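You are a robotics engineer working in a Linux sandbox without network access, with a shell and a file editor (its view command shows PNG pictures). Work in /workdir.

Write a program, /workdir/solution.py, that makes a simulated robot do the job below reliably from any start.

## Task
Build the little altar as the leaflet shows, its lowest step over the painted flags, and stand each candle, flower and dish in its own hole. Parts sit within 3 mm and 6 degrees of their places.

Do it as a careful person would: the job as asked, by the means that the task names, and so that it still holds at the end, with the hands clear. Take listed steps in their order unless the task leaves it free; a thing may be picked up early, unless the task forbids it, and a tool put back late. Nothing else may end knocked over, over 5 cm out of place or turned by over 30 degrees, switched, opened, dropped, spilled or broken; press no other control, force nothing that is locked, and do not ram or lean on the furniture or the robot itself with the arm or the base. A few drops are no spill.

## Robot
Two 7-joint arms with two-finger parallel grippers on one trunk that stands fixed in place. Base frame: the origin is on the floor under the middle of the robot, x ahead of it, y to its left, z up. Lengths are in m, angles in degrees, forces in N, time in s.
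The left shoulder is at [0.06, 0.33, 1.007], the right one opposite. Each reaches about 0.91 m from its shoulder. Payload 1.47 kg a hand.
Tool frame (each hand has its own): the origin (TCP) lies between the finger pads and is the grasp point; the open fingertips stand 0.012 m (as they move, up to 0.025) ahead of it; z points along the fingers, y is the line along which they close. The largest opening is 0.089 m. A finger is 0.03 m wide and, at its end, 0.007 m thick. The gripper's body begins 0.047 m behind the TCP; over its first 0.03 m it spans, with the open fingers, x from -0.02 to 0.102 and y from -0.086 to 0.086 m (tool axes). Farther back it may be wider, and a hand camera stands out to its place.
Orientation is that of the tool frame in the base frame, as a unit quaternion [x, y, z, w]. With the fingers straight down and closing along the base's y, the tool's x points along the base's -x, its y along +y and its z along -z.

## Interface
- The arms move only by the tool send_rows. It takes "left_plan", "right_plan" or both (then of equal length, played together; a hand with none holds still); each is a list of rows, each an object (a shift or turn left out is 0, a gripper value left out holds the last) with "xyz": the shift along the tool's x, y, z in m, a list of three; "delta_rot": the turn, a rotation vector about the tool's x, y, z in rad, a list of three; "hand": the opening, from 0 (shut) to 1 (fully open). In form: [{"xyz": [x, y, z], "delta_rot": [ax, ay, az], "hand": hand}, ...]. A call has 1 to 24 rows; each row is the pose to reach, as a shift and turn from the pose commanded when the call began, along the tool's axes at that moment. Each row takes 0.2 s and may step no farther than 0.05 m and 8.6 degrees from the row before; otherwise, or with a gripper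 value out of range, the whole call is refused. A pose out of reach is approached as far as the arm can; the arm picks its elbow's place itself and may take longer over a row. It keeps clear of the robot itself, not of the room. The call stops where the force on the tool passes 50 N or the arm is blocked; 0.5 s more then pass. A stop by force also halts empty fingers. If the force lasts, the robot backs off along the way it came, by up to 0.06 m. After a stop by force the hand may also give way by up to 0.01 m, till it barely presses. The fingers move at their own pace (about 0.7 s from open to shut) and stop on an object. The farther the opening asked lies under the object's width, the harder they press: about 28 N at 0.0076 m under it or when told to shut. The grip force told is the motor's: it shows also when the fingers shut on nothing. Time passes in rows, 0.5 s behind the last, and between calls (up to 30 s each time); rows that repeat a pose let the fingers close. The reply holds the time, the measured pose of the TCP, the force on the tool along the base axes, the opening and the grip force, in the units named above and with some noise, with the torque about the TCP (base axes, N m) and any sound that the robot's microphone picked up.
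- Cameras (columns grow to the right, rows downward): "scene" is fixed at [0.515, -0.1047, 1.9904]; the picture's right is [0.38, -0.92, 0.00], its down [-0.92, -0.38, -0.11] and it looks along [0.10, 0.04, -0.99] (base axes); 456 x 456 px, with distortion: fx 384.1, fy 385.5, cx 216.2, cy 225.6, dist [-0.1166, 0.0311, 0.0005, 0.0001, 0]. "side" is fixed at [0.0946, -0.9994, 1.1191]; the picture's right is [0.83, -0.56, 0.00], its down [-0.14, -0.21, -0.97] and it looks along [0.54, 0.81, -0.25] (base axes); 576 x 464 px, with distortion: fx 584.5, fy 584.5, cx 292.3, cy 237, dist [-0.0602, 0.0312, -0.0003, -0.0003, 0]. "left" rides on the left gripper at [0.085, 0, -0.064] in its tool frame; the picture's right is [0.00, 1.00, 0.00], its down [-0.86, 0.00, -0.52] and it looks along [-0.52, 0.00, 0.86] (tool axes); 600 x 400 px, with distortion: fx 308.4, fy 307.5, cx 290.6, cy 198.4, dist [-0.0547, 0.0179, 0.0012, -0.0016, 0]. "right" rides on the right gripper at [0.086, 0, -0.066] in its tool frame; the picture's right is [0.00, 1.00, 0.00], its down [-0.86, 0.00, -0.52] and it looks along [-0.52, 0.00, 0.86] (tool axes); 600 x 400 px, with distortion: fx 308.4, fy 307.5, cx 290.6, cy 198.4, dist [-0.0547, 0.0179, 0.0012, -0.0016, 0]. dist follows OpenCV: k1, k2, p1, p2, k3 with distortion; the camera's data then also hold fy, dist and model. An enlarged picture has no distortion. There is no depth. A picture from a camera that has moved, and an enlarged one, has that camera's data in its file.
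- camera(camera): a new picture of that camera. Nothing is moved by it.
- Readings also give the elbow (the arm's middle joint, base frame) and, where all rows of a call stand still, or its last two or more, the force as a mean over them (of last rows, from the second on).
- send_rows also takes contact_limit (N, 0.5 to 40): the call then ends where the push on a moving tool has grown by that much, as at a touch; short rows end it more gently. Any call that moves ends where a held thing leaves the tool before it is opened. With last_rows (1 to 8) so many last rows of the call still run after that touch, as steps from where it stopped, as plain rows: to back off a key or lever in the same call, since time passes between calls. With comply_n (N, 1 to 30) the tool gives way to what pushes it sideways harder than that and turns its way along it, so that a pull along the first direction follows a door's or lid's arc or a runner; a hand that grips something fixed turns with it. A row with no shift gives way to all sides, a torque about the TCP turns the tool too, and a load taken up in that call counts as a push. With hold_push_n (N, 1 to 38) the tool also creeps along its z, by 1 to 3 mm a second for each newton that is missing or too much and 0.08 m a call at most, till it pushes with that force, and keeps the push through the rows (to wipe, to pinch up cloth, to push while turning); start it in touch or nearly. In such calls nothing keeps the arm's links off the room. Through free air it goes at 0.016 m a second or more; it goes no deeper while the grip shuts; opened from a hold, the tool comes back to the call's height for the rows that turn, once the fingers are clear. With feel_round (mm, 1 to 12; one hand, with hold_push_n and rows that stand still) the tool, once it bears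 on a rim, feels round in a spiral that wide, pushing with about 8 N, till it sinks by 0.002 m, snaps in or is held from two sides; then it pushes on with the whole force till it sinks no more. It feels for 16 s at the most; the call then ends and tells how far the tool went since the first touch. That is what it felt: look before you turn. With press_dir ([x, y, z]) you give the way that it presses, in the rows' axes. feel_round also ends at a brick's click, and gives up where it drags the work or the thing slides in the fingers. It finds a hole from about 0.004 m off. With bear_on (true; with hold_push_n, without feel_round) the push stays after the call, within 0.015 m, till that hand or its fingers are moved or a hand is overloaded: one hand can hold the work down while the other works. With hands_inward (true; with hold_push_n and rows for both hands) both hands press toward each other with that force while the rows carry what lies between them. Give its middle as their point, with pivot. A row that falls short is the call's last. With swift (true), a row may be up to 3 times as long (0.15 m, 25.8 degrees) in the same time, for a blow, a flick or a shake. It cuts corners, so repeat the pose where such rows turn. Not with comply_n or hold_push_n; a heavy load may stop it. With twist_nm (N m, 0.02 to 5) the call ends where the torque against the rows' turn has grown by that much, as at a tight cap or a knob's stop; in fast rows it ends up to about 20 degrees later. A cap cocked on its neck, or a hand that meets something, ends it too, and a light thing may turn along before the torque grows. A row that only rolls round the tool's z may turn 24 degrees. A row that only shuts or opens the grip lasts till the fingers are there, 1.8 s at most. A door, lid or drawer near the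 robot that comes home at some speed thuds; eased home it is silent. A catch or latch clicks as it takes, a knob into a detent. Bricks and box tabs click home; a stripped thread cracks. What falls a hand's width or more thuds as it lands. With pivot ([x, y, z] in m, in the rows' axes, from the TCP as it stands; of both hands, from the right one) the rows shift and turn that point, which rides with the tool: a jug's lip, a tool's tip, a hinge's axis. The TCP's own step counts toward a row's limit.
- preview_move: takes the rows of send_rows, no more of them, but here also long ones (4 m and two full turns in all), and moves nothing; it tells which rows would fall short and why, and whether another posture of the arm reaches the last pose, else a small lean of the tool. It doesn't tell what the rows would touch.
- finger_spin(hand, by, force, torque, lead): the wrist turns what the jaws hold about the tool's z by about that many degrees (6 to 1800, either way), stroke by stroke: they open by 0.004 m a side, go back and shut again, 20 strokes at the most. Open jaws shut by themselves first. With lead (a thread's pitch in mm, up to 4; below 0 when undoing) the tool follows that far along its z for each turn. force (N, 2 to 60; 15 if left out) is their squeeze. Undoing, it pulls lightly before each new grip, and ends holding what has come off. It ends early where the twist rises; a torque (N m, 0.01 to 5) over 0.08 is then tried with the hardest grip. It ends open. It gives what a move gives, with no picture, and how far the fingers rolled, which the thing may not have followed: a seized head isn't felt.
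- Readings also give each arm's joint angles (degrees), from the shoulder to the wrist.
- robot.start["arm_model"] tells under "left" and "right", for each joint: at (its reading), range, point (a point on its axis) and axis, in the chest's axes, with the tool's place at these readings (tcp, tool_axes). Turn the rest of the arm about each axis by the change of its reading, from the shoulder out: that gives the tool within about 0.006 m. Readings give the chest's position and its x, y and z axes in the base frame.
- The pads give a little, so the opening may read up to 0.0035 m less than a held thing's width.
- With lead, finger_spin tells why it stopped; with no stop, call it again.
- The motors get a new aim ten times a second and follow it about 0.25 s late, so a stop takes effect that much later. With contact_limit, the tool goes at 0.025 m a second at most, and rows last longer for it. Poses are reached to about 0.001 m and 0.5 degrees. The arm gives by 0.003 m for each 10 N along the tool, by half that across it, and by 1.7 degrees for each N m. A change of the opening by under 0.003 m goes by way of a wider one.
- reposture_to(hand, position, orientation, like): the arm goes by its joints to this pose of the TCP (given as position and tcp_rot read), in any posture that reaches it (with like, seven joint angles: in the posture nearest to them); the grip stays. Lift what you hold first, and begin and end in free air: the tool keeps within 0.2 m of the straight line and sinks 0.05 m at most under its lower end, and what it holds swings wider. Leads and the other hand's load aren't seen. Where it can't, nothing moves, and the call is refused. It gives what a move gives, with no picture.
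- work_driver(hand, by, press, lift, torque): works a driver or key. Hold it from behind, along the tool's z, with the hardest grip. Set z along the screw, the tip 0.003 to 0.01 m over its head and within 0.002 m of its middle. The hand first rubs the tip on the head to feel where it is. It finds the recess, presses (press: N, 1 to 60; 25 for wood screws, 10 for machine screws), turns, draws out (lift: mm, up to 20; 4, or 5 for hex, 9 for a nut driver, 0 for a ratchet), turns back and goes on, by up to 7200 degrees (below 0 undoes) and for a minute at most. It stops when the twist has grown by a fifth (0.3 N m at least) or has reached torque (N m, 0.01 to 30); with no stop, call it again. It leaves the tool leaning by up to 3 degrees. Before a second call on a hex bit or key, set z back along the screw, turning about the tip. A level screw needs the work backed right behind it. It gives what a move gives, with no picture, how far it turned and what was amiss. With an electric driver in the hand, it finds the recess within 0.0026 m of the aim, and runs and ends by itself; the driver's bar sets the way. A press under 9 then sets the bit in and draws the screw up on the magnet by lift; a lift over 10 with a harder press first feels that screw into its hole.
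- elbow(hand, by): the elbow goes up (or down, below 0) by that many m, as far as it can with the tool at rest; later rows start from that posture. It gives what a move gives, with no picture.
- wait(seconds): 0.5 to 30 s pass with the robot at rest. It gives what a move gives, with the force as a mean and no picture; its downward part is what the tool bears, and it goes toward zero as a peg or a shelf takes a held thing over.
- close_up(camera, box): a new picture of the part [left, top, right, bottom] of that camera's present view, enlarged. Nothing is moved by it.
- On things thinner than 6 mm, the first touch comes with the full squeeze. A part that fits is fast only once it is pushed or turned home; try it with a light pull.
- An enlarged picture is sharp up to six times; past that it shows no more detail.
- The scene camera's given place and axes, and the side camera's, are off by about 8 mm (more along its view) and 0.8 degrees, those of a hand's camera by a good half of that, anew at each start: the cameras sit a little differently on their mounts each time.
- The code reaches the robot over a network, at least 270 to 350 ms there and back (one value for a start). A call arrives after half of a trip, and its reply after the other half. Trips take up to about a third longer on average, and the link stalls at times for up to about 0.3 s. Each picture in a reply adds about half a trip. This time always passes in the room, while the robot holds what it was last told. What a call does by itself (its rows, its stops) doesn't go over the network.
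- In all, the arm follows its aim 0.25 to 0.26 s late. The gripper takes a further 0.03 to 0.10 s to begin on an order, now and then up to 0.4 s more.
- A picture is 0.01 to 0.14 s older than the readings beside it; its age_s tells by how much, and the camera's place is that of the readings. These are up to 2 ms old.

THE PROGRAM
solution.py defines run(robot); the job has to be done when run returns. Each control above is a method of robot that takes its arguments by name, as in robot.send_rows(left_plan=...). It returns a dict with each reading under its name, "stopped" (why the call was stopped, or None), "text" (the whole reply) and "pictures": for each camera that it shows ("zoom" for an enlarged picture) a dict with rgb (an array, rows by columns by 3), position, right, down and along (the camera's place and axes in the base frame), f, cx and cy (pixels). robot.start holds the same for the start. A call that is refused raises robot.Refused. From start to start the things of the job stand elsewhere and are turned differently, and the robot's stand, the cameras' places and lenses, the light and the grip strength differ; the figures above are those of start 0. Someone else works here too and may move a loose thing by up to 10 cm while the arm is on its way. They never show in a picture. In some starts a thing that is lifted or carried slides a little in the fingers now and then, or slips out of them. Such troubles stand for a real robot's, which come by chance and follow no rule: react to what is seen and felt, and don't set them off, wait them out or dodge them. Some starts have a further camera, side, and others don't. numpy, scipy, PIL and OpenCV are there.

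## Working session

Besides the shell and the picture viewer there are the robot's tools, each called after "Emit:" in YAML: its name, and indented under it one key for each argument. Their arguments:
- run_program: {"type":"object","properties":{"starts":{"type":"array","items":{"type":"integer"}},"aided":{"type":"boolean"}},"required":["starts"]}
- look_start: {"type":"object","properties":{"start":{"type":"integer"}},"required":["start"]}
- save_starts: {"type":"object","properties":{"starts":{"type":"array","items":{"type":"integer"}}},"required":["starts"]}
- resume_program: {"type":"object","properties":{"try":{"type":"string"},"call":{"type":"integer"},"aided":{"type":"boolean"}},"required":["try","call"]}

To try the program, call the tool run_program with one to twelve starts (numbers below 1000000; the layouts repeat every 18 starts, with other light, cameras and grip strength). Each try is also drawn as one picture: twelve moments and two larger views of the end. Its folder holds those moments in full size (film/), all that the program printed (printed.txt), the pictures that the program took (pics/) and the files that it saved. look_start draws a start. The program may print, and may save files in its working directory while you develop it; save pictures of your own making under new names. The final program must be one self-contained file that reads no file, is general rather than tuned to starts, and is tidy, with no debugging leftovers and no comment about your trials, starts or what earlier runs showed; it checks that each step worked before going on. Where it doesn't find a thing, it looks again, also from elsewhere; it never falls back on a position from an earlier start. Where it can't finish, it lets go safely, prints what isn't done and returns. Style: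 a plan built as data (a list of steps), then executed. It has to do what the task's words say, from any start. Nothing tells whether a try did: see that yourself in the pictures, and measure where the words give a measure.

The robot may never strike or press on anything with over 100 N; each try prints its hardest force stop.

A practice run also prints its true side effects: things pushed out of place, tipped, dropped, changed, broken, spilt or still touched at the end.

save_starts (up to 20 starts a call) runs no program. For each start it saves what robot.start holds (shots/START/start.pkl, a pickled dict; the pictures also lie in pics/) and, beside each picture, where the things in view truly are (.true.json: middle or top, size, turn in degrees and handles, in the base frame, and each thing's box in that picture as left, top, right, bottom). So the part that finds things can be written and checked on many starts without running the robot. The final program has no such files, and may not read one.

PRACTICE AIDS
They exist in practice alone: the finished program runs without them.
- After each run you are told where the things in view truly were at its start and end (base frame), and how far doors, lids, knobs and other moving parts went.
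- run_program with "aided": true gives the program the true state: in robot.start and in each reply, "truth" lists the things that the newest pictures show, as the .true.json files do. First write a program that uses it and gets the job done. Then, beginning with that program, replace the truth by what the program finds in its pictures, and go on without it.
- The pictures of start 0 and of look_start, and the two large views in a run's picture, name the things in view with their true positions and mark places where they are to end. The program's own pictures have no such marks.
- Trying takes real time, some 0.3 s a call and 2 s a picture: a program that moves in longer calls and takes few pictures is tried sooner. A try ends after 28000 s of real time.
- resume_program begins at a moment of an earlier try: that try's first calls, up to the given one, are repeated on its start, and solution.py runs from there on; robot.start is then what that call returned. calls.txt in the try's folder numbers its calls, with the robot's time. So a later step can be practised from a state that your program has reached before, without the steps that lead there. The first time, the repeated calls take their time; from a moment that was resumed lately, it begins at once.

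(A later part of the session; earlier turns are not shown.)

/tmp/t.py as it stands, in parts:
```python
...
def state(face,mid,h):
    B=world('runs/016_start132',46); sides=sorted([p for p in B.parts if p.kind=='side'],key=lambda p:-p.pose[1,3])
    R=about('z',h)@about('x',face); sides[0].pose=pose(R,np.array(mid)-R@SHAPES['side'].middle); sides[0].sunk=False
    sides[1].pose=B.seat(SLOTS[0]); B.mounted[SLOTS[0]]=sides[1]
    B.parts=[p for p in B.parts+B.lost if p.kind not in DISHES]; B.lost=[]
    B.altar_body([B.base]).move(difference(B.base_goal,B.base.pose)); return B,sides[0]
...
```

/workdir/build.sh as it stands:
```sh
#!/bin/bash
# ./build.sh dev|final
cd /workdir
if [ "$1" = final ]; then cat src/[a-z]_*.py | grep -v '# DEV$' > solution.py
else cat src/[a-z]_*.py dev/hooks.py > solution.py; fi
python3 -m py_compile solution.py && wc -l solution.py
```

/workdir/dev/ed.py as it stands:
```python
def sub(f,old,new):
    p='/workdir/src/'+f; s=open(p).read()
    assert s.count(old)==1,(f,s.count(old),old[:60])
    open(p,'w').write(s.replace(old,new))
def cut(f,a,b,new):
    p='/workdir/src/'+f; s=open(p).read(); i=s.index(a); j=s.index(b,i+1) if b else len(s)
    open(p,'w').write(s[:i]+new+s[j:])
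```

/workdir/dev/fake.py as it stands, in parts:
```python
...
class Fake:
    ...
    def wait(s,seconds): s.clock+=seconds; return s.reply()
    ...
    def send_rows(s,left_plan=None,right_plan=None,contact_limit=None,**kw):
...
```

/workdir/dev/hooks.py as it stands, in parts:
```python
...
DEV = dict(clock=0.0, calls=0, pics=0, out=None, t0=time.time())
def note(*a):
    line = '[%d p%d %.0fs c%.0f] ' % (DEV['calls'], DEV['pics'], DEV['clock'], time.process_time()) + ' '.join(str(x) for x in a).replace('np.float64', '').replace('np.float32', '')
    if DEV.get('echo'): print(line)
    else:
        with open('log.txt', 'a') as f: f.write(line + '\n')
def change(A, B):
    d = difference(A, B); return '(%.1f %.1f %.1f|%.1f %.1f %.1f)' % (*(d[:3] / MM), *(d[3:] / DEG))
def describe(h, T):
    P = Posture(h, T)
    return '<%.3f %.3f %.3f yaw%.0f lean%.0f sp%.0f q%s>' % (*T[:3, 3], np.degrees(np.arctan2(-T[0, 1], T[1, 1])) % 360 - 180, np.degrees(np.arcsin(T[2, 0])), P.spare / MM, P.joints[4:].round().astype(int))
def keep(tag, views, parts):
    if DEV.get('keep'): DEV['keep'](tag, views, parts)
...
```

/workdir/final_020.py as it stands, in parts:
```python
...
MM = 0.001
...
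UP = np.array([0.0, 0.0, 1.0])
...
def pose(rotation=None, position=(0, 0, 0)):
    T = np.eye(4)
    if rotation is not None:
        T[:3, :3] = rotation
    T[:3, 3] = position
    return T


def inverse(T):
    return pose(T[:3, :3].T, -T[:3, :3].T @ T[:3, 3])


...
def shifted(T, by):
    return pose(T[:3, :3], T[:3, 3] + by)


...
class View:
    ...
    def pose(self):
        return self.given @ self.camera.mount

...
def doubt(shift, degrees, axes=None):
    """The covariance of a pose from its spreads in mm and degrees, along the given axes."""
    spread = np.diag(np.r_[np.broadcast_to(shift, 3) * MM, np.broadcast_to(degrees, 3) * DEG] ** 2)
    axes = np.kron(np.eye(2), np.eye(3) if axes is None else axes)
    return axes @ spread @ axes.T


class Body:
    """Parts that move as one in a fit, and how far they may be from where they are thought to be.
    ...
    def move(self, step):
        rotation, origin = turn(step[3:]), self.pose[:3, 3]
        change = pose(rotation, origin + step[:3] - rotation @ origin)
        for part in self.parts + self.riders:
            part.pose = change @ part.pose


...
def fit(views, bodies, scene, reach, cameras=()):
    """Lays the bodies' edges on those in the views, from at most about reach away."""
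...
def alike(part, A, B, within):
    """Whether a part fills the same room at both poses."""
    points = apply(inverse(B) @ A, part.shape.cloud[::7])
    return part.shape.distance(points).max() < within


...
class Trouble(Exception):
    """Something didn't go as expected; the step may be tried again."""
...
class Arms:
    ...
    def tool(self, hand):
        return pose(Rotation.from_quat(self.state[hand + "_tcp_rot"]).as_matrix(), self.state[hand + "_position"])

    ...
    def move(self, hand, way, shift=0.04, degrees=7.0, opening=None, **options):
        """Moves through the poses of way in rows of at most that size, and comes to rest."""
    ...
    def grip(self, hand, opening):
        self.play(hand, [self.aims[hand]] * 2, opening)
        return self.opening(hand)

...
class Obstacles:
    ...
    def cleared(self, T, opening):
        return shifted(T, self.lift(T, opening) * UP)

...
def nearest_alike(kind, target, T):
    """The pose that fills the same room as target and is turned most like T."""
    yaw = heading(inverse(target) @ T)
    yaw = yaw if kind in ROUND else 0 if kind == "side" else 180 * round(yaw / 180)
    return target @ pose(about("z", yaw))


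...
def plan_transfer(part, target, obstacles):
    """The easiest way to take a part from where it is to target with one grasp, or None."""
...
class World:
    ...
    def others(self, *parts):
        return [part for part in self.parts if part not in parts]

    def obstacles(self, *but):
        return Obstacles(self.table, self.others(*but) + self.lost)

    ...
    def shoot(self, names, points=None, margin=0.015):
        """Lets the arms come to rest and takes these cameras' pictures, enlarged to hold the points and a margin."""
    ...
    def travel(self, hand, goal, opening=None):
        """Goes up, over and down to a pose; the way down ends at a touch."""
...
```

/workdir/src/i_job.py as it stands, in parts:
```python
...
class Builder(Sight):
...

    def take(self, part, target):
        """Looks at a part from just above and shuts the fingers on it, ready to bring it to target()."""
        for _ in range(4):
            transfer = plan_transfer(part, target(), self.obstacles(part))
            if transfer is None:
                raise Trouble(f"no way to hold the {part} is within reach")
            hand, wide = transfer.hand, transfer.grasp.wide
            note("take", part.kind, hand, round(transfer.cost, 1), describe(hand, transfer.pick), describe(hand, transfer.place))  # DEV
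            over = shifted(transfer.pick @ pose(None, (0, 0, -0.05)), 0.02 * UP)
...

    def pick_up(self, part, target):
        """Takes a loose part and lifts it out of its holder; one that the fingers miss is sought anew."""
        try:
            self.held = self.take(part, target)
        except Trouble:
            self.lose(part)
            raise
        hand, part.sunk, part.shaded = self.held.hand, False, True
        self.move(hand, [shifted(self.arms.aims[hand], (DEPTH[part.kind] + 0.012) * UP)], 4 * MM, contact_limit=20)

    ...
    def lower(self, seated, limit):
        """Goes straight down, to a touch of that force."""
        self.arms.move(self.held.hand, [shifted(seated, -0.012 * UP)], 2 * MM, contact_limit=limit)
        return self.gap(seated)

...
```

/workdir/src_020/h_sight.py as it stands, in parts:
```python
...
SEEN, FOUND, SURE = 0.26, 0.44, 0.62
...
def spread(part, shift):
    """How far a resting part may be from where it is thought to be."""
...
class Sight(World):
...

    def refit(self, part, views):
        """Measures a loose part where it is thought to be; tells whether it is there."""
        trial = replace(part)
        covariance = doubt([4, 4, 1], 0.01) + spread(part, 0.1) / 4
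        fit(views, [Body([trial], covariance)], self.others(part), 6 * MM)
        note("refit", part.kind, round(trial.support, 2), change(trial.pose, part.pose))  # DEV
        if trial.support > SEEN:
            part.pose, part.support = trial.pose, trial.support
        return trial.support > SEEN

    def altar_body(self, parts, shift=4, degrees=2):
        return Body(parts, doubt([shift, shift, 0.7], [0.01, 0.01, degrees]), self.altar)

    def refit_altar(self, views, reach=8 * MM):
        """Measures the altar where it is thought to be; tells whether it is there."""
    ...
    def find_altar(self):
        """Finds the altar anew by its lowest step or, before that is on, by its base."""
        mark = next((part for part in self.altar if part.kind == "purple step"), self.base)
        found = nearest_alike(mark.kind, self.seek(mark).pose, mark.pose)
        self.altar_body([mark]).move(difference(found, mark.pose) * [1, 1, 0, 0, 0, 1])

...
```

View /workdir/v/a.png

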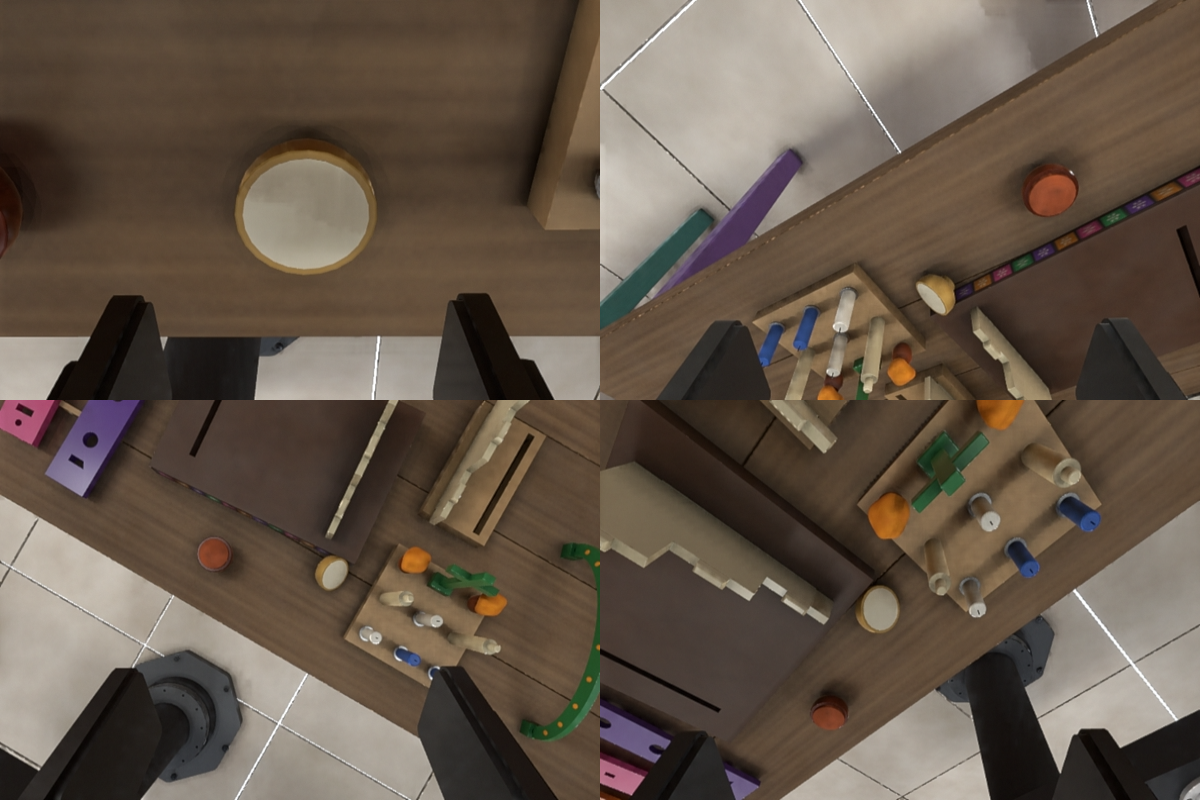

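```bash
cd /workdir; cat > /tmp/k.py <<'EOF'
import sys,re
for r in sys.argv[1:]:
    L=[l.split() for l in open(f'/workdir/runs/{r}/calls.txt')]
    s=''.join({'send_rows':'m','wait':'w','close_up':'c','reposture_to':'r'}[l[3]] for l in L)
    out=[]
    for m in re.finditer(r'wc(m{1,2}wc){3}',s):
        k=s[:m.start()].count('c'); prev=s[:m.start()].rindex('c')
        out.append((k,'call',prev+1,s[prev:m.start()]))
    print(r,[o for o in out if o[0]>13] if 0 else out[1:])
EOF
python3 - <<'EOF'
import re
for r in '148 150 151 70005 70006 70008'.split():
    L=[l.split() for l in open(f'/workdir/runs/021_start{r}/calls.txt')]
    s=''.join({'send_rows':'m','wait':'w','close_up':'c','reposture_to':'r'}[l[3]] for l in L)
    print(r,[(s[:m.start()].count('c'),'call %d'%(s[:m.start()].rindex('c')+1)) for m in re.finditer(r'wc(m{1,2}wc){3}',s) if m.start()>50])
EOF
```

```text
148 [(22, 'call 87'), (37, 'call 178')]
150 [(96, 'call 445')]
151 [(20, 'call 82'), (117, 'call 531')]
70005 [(105, 'call 490')]
70006 [(20, 'call 81'), (25, 'call 103'), (29, 'call 129'), (33, 'call 143'), (37, 'call 157')]
70008 [(96, 'call 447'), (102, 'call 471'), (108, 'call 489')]
```

```bash
cd /workdir; cat > /tmp/q.py <<'EOF'
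import cv2,glob,os,sys,numpy as np
def P(d,i):
    f=sorted(glob.glob(f'/workdir/runs/{d}/pics/*_zoom.png'),key=lambda f:int(os.path.basename(f).split('_')[0]))[i-1]; im=cv2.resize(cv2.imread(f),(450,300),interpolation=cv2.INTER_AREA); cv2.putText(im,f'{d[9:]}:{i}',(5,22),0,.7,(0,255,255),2); return im
rows=[np.hstack([P(a.split(':')[0],int(i)) for i in a.split(':')[1].split(',')]) for a in sys.argv[1:]]
cv2.imwrite('/workdir/v/a.png',np.vstack(rows))
EOF
python3 /tmp/q.py 021_start148:22,23,24 021_start150:96,97,98 021_start151:20,21,22 021_start70005:105,106,107 021_start70008:96,97,98
```

```text
(no output)
```

View /workdir/v/a.png

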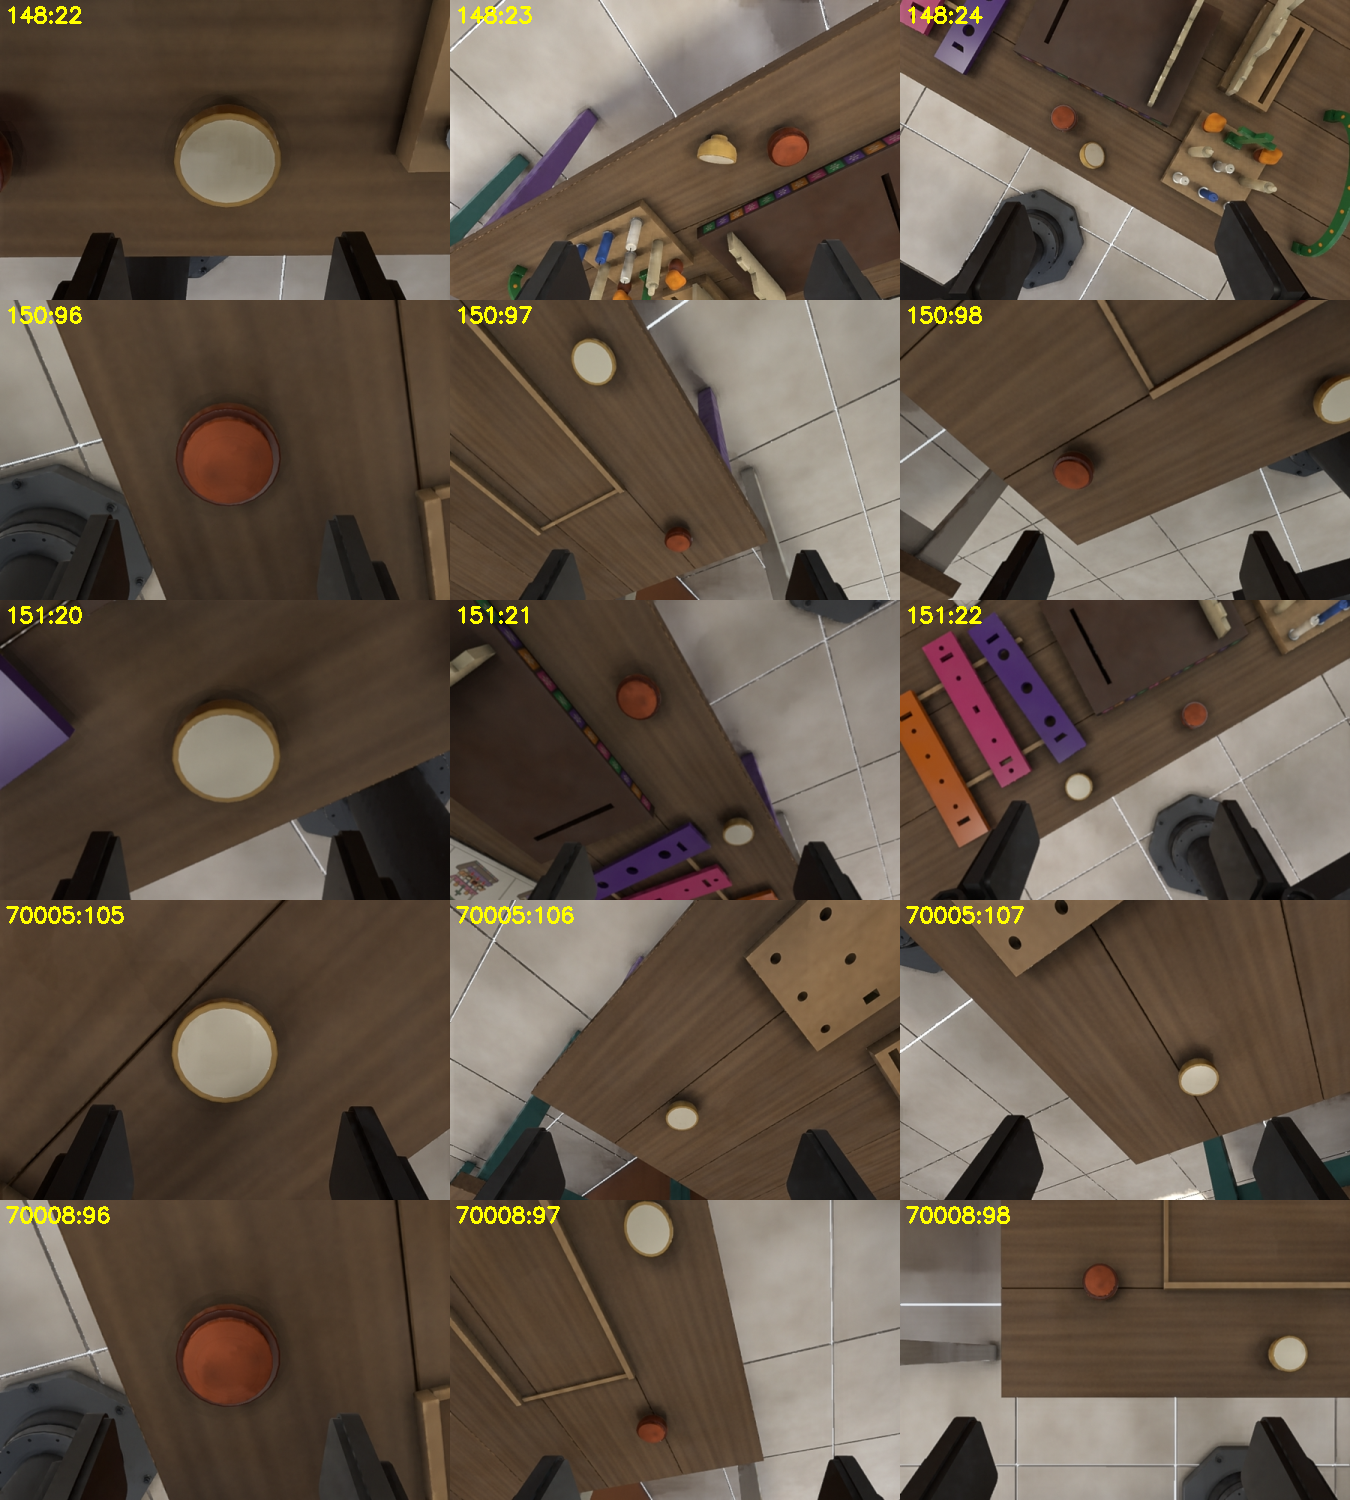

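```bash
cd /workdir; cat dev/resume.py | head -40; cat dev/state.py | head -30; cat dev/replay.py | head -40; cat dev/env.py; cat > /tmp/probe.py <<'EOF'
import numpy as np
def run(robot):
    s=robot.start
    print(s['right_position'],s['right_tcp_rot'],s['right_grip_width'])
    def truth(r): return [(t.get('name'),t.get('middle')) for t in r.get('truth',[]) if 'bowl' in str(t.get('name')) or 'pot' in str(t.get('name'))[-4:]]
    r=robot.camera(camera='right'); print(truth(r))
EOF
```

```text
# ---- DEV: replays a recorded try up to a call, then goes on with the live robot
exec(open('/workdir/dev/replay.py').read().split("def replay(")[0])
class Resumed:
    def __init__(s, robot):
        s.robot, s.old, s.Refused = robot, Replay('/workdir/runs/' + RESUME[0]), robot.Refused
        s.start = s.old.start
    def __getattr__(s, name):
        return getattr(s.old if s.old.i < RESUME[1] else s.robot, name)
_run = run
def run(robot): return _run(Resumed(robot))
"""state.py RUNDIR CALL: replays and pickles the builder's world to RUNDIR/state_CALL.pkl"""
import sys, pickle
exec(open('dev/replay.py').read().split("def replay(")[0])
d,last=sys.argv[1],int(sys.argv[2])
exec(compile(open(d+'/solution.py').read(),d+'/solution.py','exec'))
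DEV['echo']=True; note=lambda *a:None
_init=World.__init__
def init(self,robot): globals()['B']=self; _init(self,robot)
World.__init__=init
try: run(Replay(d,last))
except Done as e: print('done',e)
P=lambda p:(p.colour,p.kind,p.pose.copy(),p.sunk)
pickle.dump(dict(table=B.table.__dict__,parts=[P(p) for p in B.parts],lost=[P(p) for p in B.lost],base=B.parts.index(B.base),
  mounted=[((s.colour,s.kind,s.place),B.parts.index(p)) for s,p in B.mounted.items()],aims=B.arms.aims),open(f'{d}/state_{last}.pkl','wb'))
"""Replays a recorded run offline: replay.py RUNDIR [last call] ; keeps (tag, call, views, parts) in K"""
import sys, glob, os, copy
def load_calls(d):
    import pickle, cv2
    L=[]
    with open(d+'/calls.pkl','rb') as f:
        while True:
            try: L.append(pickle.load(f))
            except EOFError: break
    return L
class Done(BaseException): pass
class Replay:
    class Refused(Exception): pass
    def __init__(s,d,last=10**9):
        s.L=load_calls(d); s.start=s.L[0][2]; s.i=0; s.last=last; s.pics=sorted(glob.glob(d+'/pics/*_zoom.png'),key=lambda f:int(os.path.basename(f).split('_')[0])); s.k=0
    def __getattr__(s,name):
        def call(**kw):
            s.i+=1
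            if s.i>=len(s.L) or s.i>s.last: raise Done()
            n,a,r=s.L[s.i]
            if n!=name: raise Done(f'diverged at {s.i}: {n} vs {name}')
            if isinstance(r,str): raise s.Refused(r)
            if r['pictures']: r['pictures']['zoom']['rgb']=cv2.imread(s.pics[s.k])[...,::-1].copy(); s.k+=1
            return r
        return call
def replay(d,last=10**9,echo=True):
    exec(compile(open(d+'/solution.py').read(),d+'/solution.py','exec'),globals()); exec(open('dev/vis.py').read(),globals())
    DEV['echo']=True; K=[]
    if not echo: globals()['note']=lambda *a:None
    def kp(tag,views,parts):
        K.append((tag,DEV['calls'],[dict(pic=dict(rgb=v.rgb.astype(np.uint8),f=v.f,cx=v.centre[0],cy=v.centre[1],position=v.given[:3,3],right=v.given[:3,0],down=v.given[:3,1],along=v.given[:3,2]),mount=v.camera.mount.copy(),colour=v.camera.table_colour,grippers=[(s.corners[:,1].max(),T) for s,T in v.blockers],w=[[r[h+'_grip_width'] for _,_,r in R.L[:R.i+1] if h+'_grip_width' in r][-1] for h in HANDS]) for v in views],[(p.colour,p.kind,p.pose.copy(),p.sunk) for p in parts]))
    DEV['keep']=kp; R=Replay(d,last)
    try: run(R)
    except Done as e: print('done',e)
    pickle.dump(K,open(d+'/kept.pkl','wb')); return K
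if __name__=='__main__': replay(sys.argv[1],int(sys.argv[2]) if len(sys.argv)>2 else 10**9,False)
import glob
exec(open('dev/replay.py').read().split("def replay(")[0])
exec(compile(''.join(open(f).read() for f in sorted(glob.glob('src/[a-z]_*.py')))+open('dev/hooks.py').read(),'all','exec')); exec(open('dev/vis.py').read()); DEV['echo']=True
def kept(d):
    out=[]
    for tag,call,vs,ps in pickle.load(open(d+'/kept.pkl','rb')):
        out.append((tag,call,[View(v['pic'],Camera(mount=v['mount'],table_colour=v['colour']),[(gripper_solid(w),T) for w,(_,T) in zip(v['w'],v['grippers'])]) for v in vs],[Part(*p) for p in ps]))
    return out
def world(d,call):
    s=pickle.load(open(f'{d}/state_{call}.pkl','rb'))
    B=Builder(Replay(d)); B.table=Table.__new__(Table); B.table.__dict__.update(s['table'])
    B.parts=[Part(*p) for p in s['parts']]; B.lost=[Part(*p) for p in s['lost']]; B.base=B.parts[s['base']]
    B.mounted={Slot(*k):B.parts[i] for k,i in s['mounted']}; B.arms.aims=s['aims']; return B
```

```bash
cd /workdir; cat > solution.py <<'EOF'
import numpy as np
from scipy.spatial.transform import Rotation
def run(robot):
    s=robot.start
    print(s['right_position'],s['right_tcp_rot'],s['right_grip_width'])
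    R=Rotation.from_quat(s['right_tcp_rot']).as_matrix()
    total=np.array([0,0,.05])+R.T@[0,0,-.02]
    for i in range(7):
        r=robot.send_rows(right_plan=[{'xyz':(total/7*k).tolist()} for k in (.5,1,1)],contact_limit=7)
        robot.camera(camera='right')
        print(i,r['clock'],r['right_position'],r['right_contact_force'],r['stopped'],[l for l in r['text'].split('\n') if 'sound' in l.lower()])
    r=robot.send_rows(right_plan=[{'hand':0}]*2); print(r['right_grip_width'],r['right_contact_force']); robot.camera(camera='right')
    robot.wait(seconds=2); robot.camera(camera='right')
EOF
```

```text
(no output)
```

Emit:
resume_program:
  try: "runs/021_start70006"
  call: 81
  aided: true

```text
start 70006: the program ran to its end; ended at 217 s after 18 calls; force stops 0; side effects: none; picture: runs/022_start70006/film.png
truly, at the start (base frame, m): altar base middle [0.756, -0.061, 0.751], turned -86.0 degrees; stepped side middle [0.845, -0.272, 0.8], turned -90.0 degrees; stepped side middle [0.845, -0.328, 0.8], turned -90.0 degrees; altar step middle [0.7, 0.156, 0.756], turned -1.0 degrees; altar step middle [0.74, 0.347, 0.756], turned 0.0 degrees; altar step middle [0.723, 0.254, 0.756], turned 3.0 degrees; wooden cross middle [0.695, -0.32, 0.799], turned -90.0 degrees; arch post middle [0.645, -0.27, 0.791], turned -90.0 degrees; potted marigold middle [0.695, -0.27, 0.772], turned -90.0 degrees; altar candle middle [0.645, -0.32, 0.773], turned -90.0 degrees; altar candle middle [0.595, -0.32, 0.773], turned -90.0 degrees; gourd bowl middle [0.558, 0.063, 0.753], turned -84.0 degrees; arch post middle [0.645, -0.37, 0.791], turned -90.0 degrees; potted marigold middle [0.695, -0.37, 0.772], turned -90.0 degrees; altar candle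 middle [0.595, -0.27, 0.773], turned -90.0 degrees; altar candle middle [0.595, -0.37, 0.773], turned -90.0 degrees
truly, at the end (base frame, m): altar base middle [0.756, -0.061, 0.751], turned -86.0 degrees; stepped side middle [0.845, -0.272, 0.8], turned -90.0 degrees; stepped side middle [0.763, -0.161, 0.802], turned -86.0 degrees; altar step middle [0.7, 0.156, 0.756], turned -1.0 degrees; altar step middle [0.74, 0.347, 0.756], turned 0.0 degrees; altar step middle [0.723, 0.254, 0.756], turned 3.0 degrees; wooden cross middle [0.695, -0.32, 0.799], turned -90.0 degrees; arch post middle [0.645, -0.27, 0.791], turned -90.0 degrees; potted marigold middle [0.695, -0.27, 0.772], turned -90.0 degrees; altar candle middle [0.645, -0.32, 0.773], turned -90.0 degrees; altar candle middle [0.595, -0.32, 0.773], turned -90.0 degrees; gourd bowl middle [0.57, 0.438, 0.753], turned -44.0 degrees; arch post middle [0.645, -0.37, 0.791], turned -90.0 degrees; potted marigold middle [0.695, -0.37, 0.772], turned -90.0 degrees; altar candle middle [0.595, -0.27, 0.773], turned -90.0 degrees; altar candle middle [0.595, -0.37, 0.773], turned -90.0 degrees
[0.5863, -0.1684, 0.8417] [1.0, 0.004, 0.002, 0.002] 0.0582
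0 198.8 [0.586, -0.1686, 0.8325] [-0.7, 0.2, 0.1] None []
1 200.7 [0.586, -0.1685, 0.8215] [0.0, -0.6, 0.3] None []
2 202.7 [0.5869, -0.1682, 0.8117] [-0.5, -0.3, -0.6] None []
3 204.7 [0.5862, -0.1681, 0.8023] [-0.8, 0.0, -0.3] None []
4 206.5 [0.5864, -0.168, 0.7921] [-0.3, 0.4, 0.8] None []
5 208.4 [0.586, -0.1683, 0.7814] [0.5, 0.0, 1.0] None []
6 210.5 [0.5873, -0.1668, 0.7774] [0.5, 0.6, 1.1] stopped in row 3 (right hand): the force on the tool changed by as much as was asked; the commanded pose now lies on the row's line, as far along as the tool got []
0.0 [-0.5, 0.5, -0.5]
```

```bash
cd /workdir; cp final_020.py solution.py; python3 - <<'EOF'
import cv2,glob,os,numpy as np
F=sorted(glob.glob('runs/022_start70006/pics/*_right.png'),key=lambda f:int(os.path.basename(f).split('_')[0]))[-9:]
print(F)
I=[cv2.resize(cv2.imread(f),(450,300),interpolation=cv2.INTER_AREA) for f in F]
cv2.imwrite('v/a.png',np.vstack([np.hstack(I[i:i+3]) for i in range(0,9,3)]))
EOF
```

```text
['runs/022_start70006/pics/106_right.png', 'runs/022_start70006/pics/108_right.png', 'runs/022_start70006/pics/110_right.png', 'runs/022_start70006/pics/112_right.png', 'runs/022_start70006/pics/114_right.png', 'runs/022_start70006/pics/116_right.png', 'runs/022_start70006/pics/119_right.png', 'runs/022_start70006/pics/121_right.png', 'runs/022_start70006/pics/123_right.png']
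```

View /workdir/v/a.png

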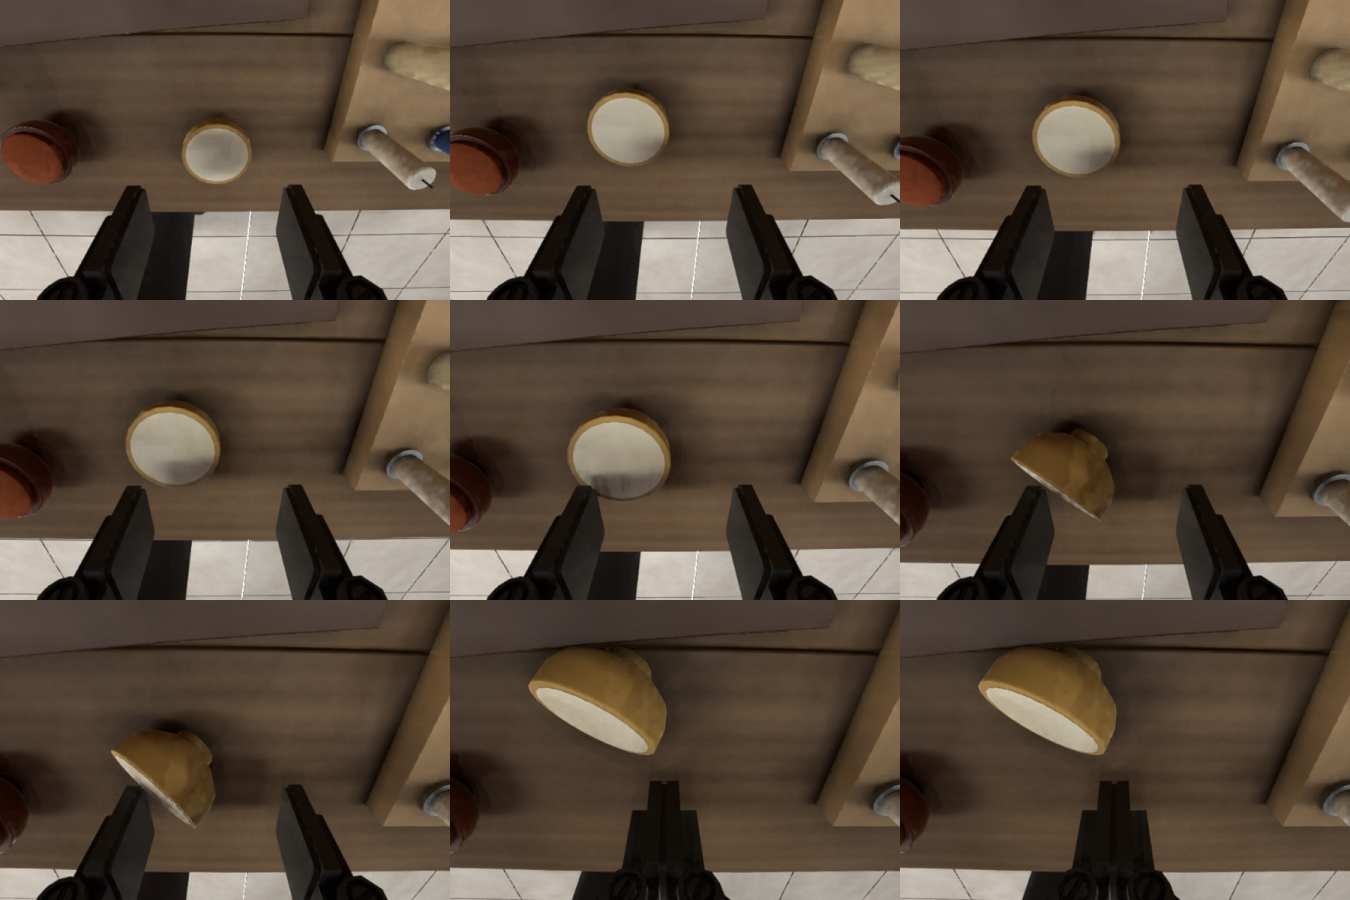

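```bash
cd /workdir
cat > /tmp/e.py <<'EOF'
exec(open('dev/ed.py').read())
cut('h_sight.py','    def refit(self, part, views):','    def altar_body(','''    def measured(self, part, views):
        """A copy of a resting part, fitted to the views where it is thought to be."""
        trial = replace(part)
        covariance = doubt([4, 4, 1], 0.01) + spread(part, 0.1) / 4
        fit(views, [Body([trial], covariance)], self.others(part), 6 * MM)
        note("refit", part.kind, round(trial.support, 2), change(trial.pose, part.pose))  # DEV
        return trial

    def refit(self, part, views):
        """Measures a loose part where it is thought to be; tells whether it is there."""
        trial = self.measured(part, views)
        if trial.support > SEEN:
            part.pose, part.support = trial.pose, trial.support
        return trial.support > SEEN

    def stays(self, part, hand):
        """Whether a hand's camera shows a part still where it was measured."""
        trial = self.measured(part, self.shoot([hand], part.cloud))
        return trial.support > SEEN and alike(part, trial.pose, part.pose, 3 * MM)

''')
cut('i_job.py','    def take(self, part, target):','    def pick_up(','''    def approach(self, part, target):
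        """Goes over a part and measures it; gives the transfer that brings it from there to target()."""
        for _ in range(4):
            transfer = plan_transfer(part, target(), self.obstacles(part))
            if transfer is None:
                raise Trouble(f"no way to hold the {part} is within reach")
            hand, wide = transfer.hand, transfer.grasp.wide
            note("take", part.kind, hand, round(transfer.cost, 1), describe(hand, transfer.pick), describe(hand, transfer.place))  # DEV
            over = shifted(transfer.pick @ pose(None, (0, 0, -0.05)), 0.02 * UP)
            self.travel(hand, self.obstacles().cleared(over, wide), wide)
            views = self.shoot([hand], part.cloud, 0.04)
            if part in self.altar and not self.refit_altar(views):
                self.find_altar()
            elif part not in self.altar and not self.refit(part, views):
                keep("lost", views, self.parts)  # DEV
                raise Trouble(f"the {part} isn't where it was")
            if alike(part, part.pose, transfer.origin, 3 * MM):
                measured = nearest_alike(part.kind, part.pose, transfer.origin)
                transfer.in_hand = inverse(transfer.pick) @ transfer.origin
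                transfer.origin, transfer.pick = measured, measured @ inverse(transfer.in_hand)
                return transfer
        raise Trouble(f"the {part} doesn't stay where it is")

    def close_in(self, transfer):
        """Lowers the open fingers round a part, with a look before and after; tells whether it has stayed."""
        hand, wide = transfer.hand, transfer.grasp.wide
        self.travel(hand, self.obstacles().cleared(transfer.pick, wide), wide)
        if not self.stays(transfer.part, hand):
            return False
        self.move(hand, [transfer.pick], 5 * MM, contact_limit=7)
        return self.stays(transfer.part, hand)

    def take(self, part, target):
        """Shuts the fingers on a part, ready to bring it to target(); in doubt it is measured again first."""
        transfer = self.approach(part, target)
        if not self.close_in(transfer):
            note("DOUBT")  # DEV
            transfer = self.approach(part, target)
            self.travel(transfer.hand, transfer.pick, transfer.grasp.wide)
        width = self.arms.grip(transfer.hand, 0)
        note("grip", width, self.arms.state[transfer.hand + "_contact_force"], change(self.arms.tool(transfer.hand), transfer.pick))  # DEV
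        if abs(width - transfer.grasp.width) > 3.5 * MM:
            self.arms.grip(transfer.hand, transfer.grasp.wide)
            raise Trouble(f"the fingers shut to {width / MM:.0f} mm on the {part}")
        return transfer

''')
EOF
python3 /tmp/e.py; export OMP_NUM_THREADS=1; timeout 570 python3 dev/fake.py 0 > /tmp/f0.txt 2>&1; grep -n "TROUBLE\|DOUBT\|fake: [A-Z]\|mounted\|hits\|Error" /tmp/f0.txt | cut -c1-200; grep "refit" /tmp/f0.txt | awk '{print $6,$7,$8}' | paste - - - | cut -c1-150
```

```text
363:18 mounted
side 0.86 (0.2	side 0.83 (0.0	side 0.82 (-0.1
bowl 0.62 (0.1	bowl 0.61 (0.0	bowl 0.66 (0.0
bowl 0.63 (0.1	bowl 0.64 (-0.2	bowl 0.69 (-0.1
pot 0.83 (0.0	pot 0.85 (-0.1	pot 0.88 (-0.1
side 0.87 (-0.0	side 0.87 (0.3	side 0.86 (0.2
side 0.83 (-0.0	side 0.8 (-0.1	purple step 0.98
purple step 0.98	purple step 0.97	orange step 0.98
orange step 0.98	orange step 0.97	pink step 0.98
pink step 0.98	pink step 0.97	cross 0.89 (-0.1
cross 0.89 (0.0	cross 0.9 (0.0	marigold 0.92 (-0.1
marigold 0.93 (-0.0	marigold 0.93 (-0.0	marigold 0.92 (0.0
marigold 0.93 (-0.0	marigold 0.93 (-0.0	post 0.59 (0.1
post 0.61 (0.0	post 0.68 (0.0	post 0.42 (0.0
post 0.45 (0.0	post 0.52 (0.0	arch 0.93 (1.0
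arch 0.91 (-1.0	arch 0.94 (0.5	candle 0.73 (0.1
candle 0.74 (-0.0	candle 0.78 (-0.0	candle 0.87 (0.2
candle 0.88 (-0.0	candle 0.9 (-0.0	candle 0.87 (0.1
candle 0.88 (-0.0	candle 0.9 (-0.0	candle 0.72 (0.1
candle 0.75 (0.0	candle 0.77 (0.0	pot 0.73 (-0.1
pot 0.82 (0.0	pot 0.85 (-0.0	bowl 0.63 (0.1
bowl 0.62 (-0.0	bowl 0.61 (-0.0	bowl 0.63 (-0.1
bowl 0.64 (0.0	bowl 0.65 (0.0	
```

```bash
cd /workdir; ./build.sh dev; cp -r src src_023
```

```text
1996 solution.py
```

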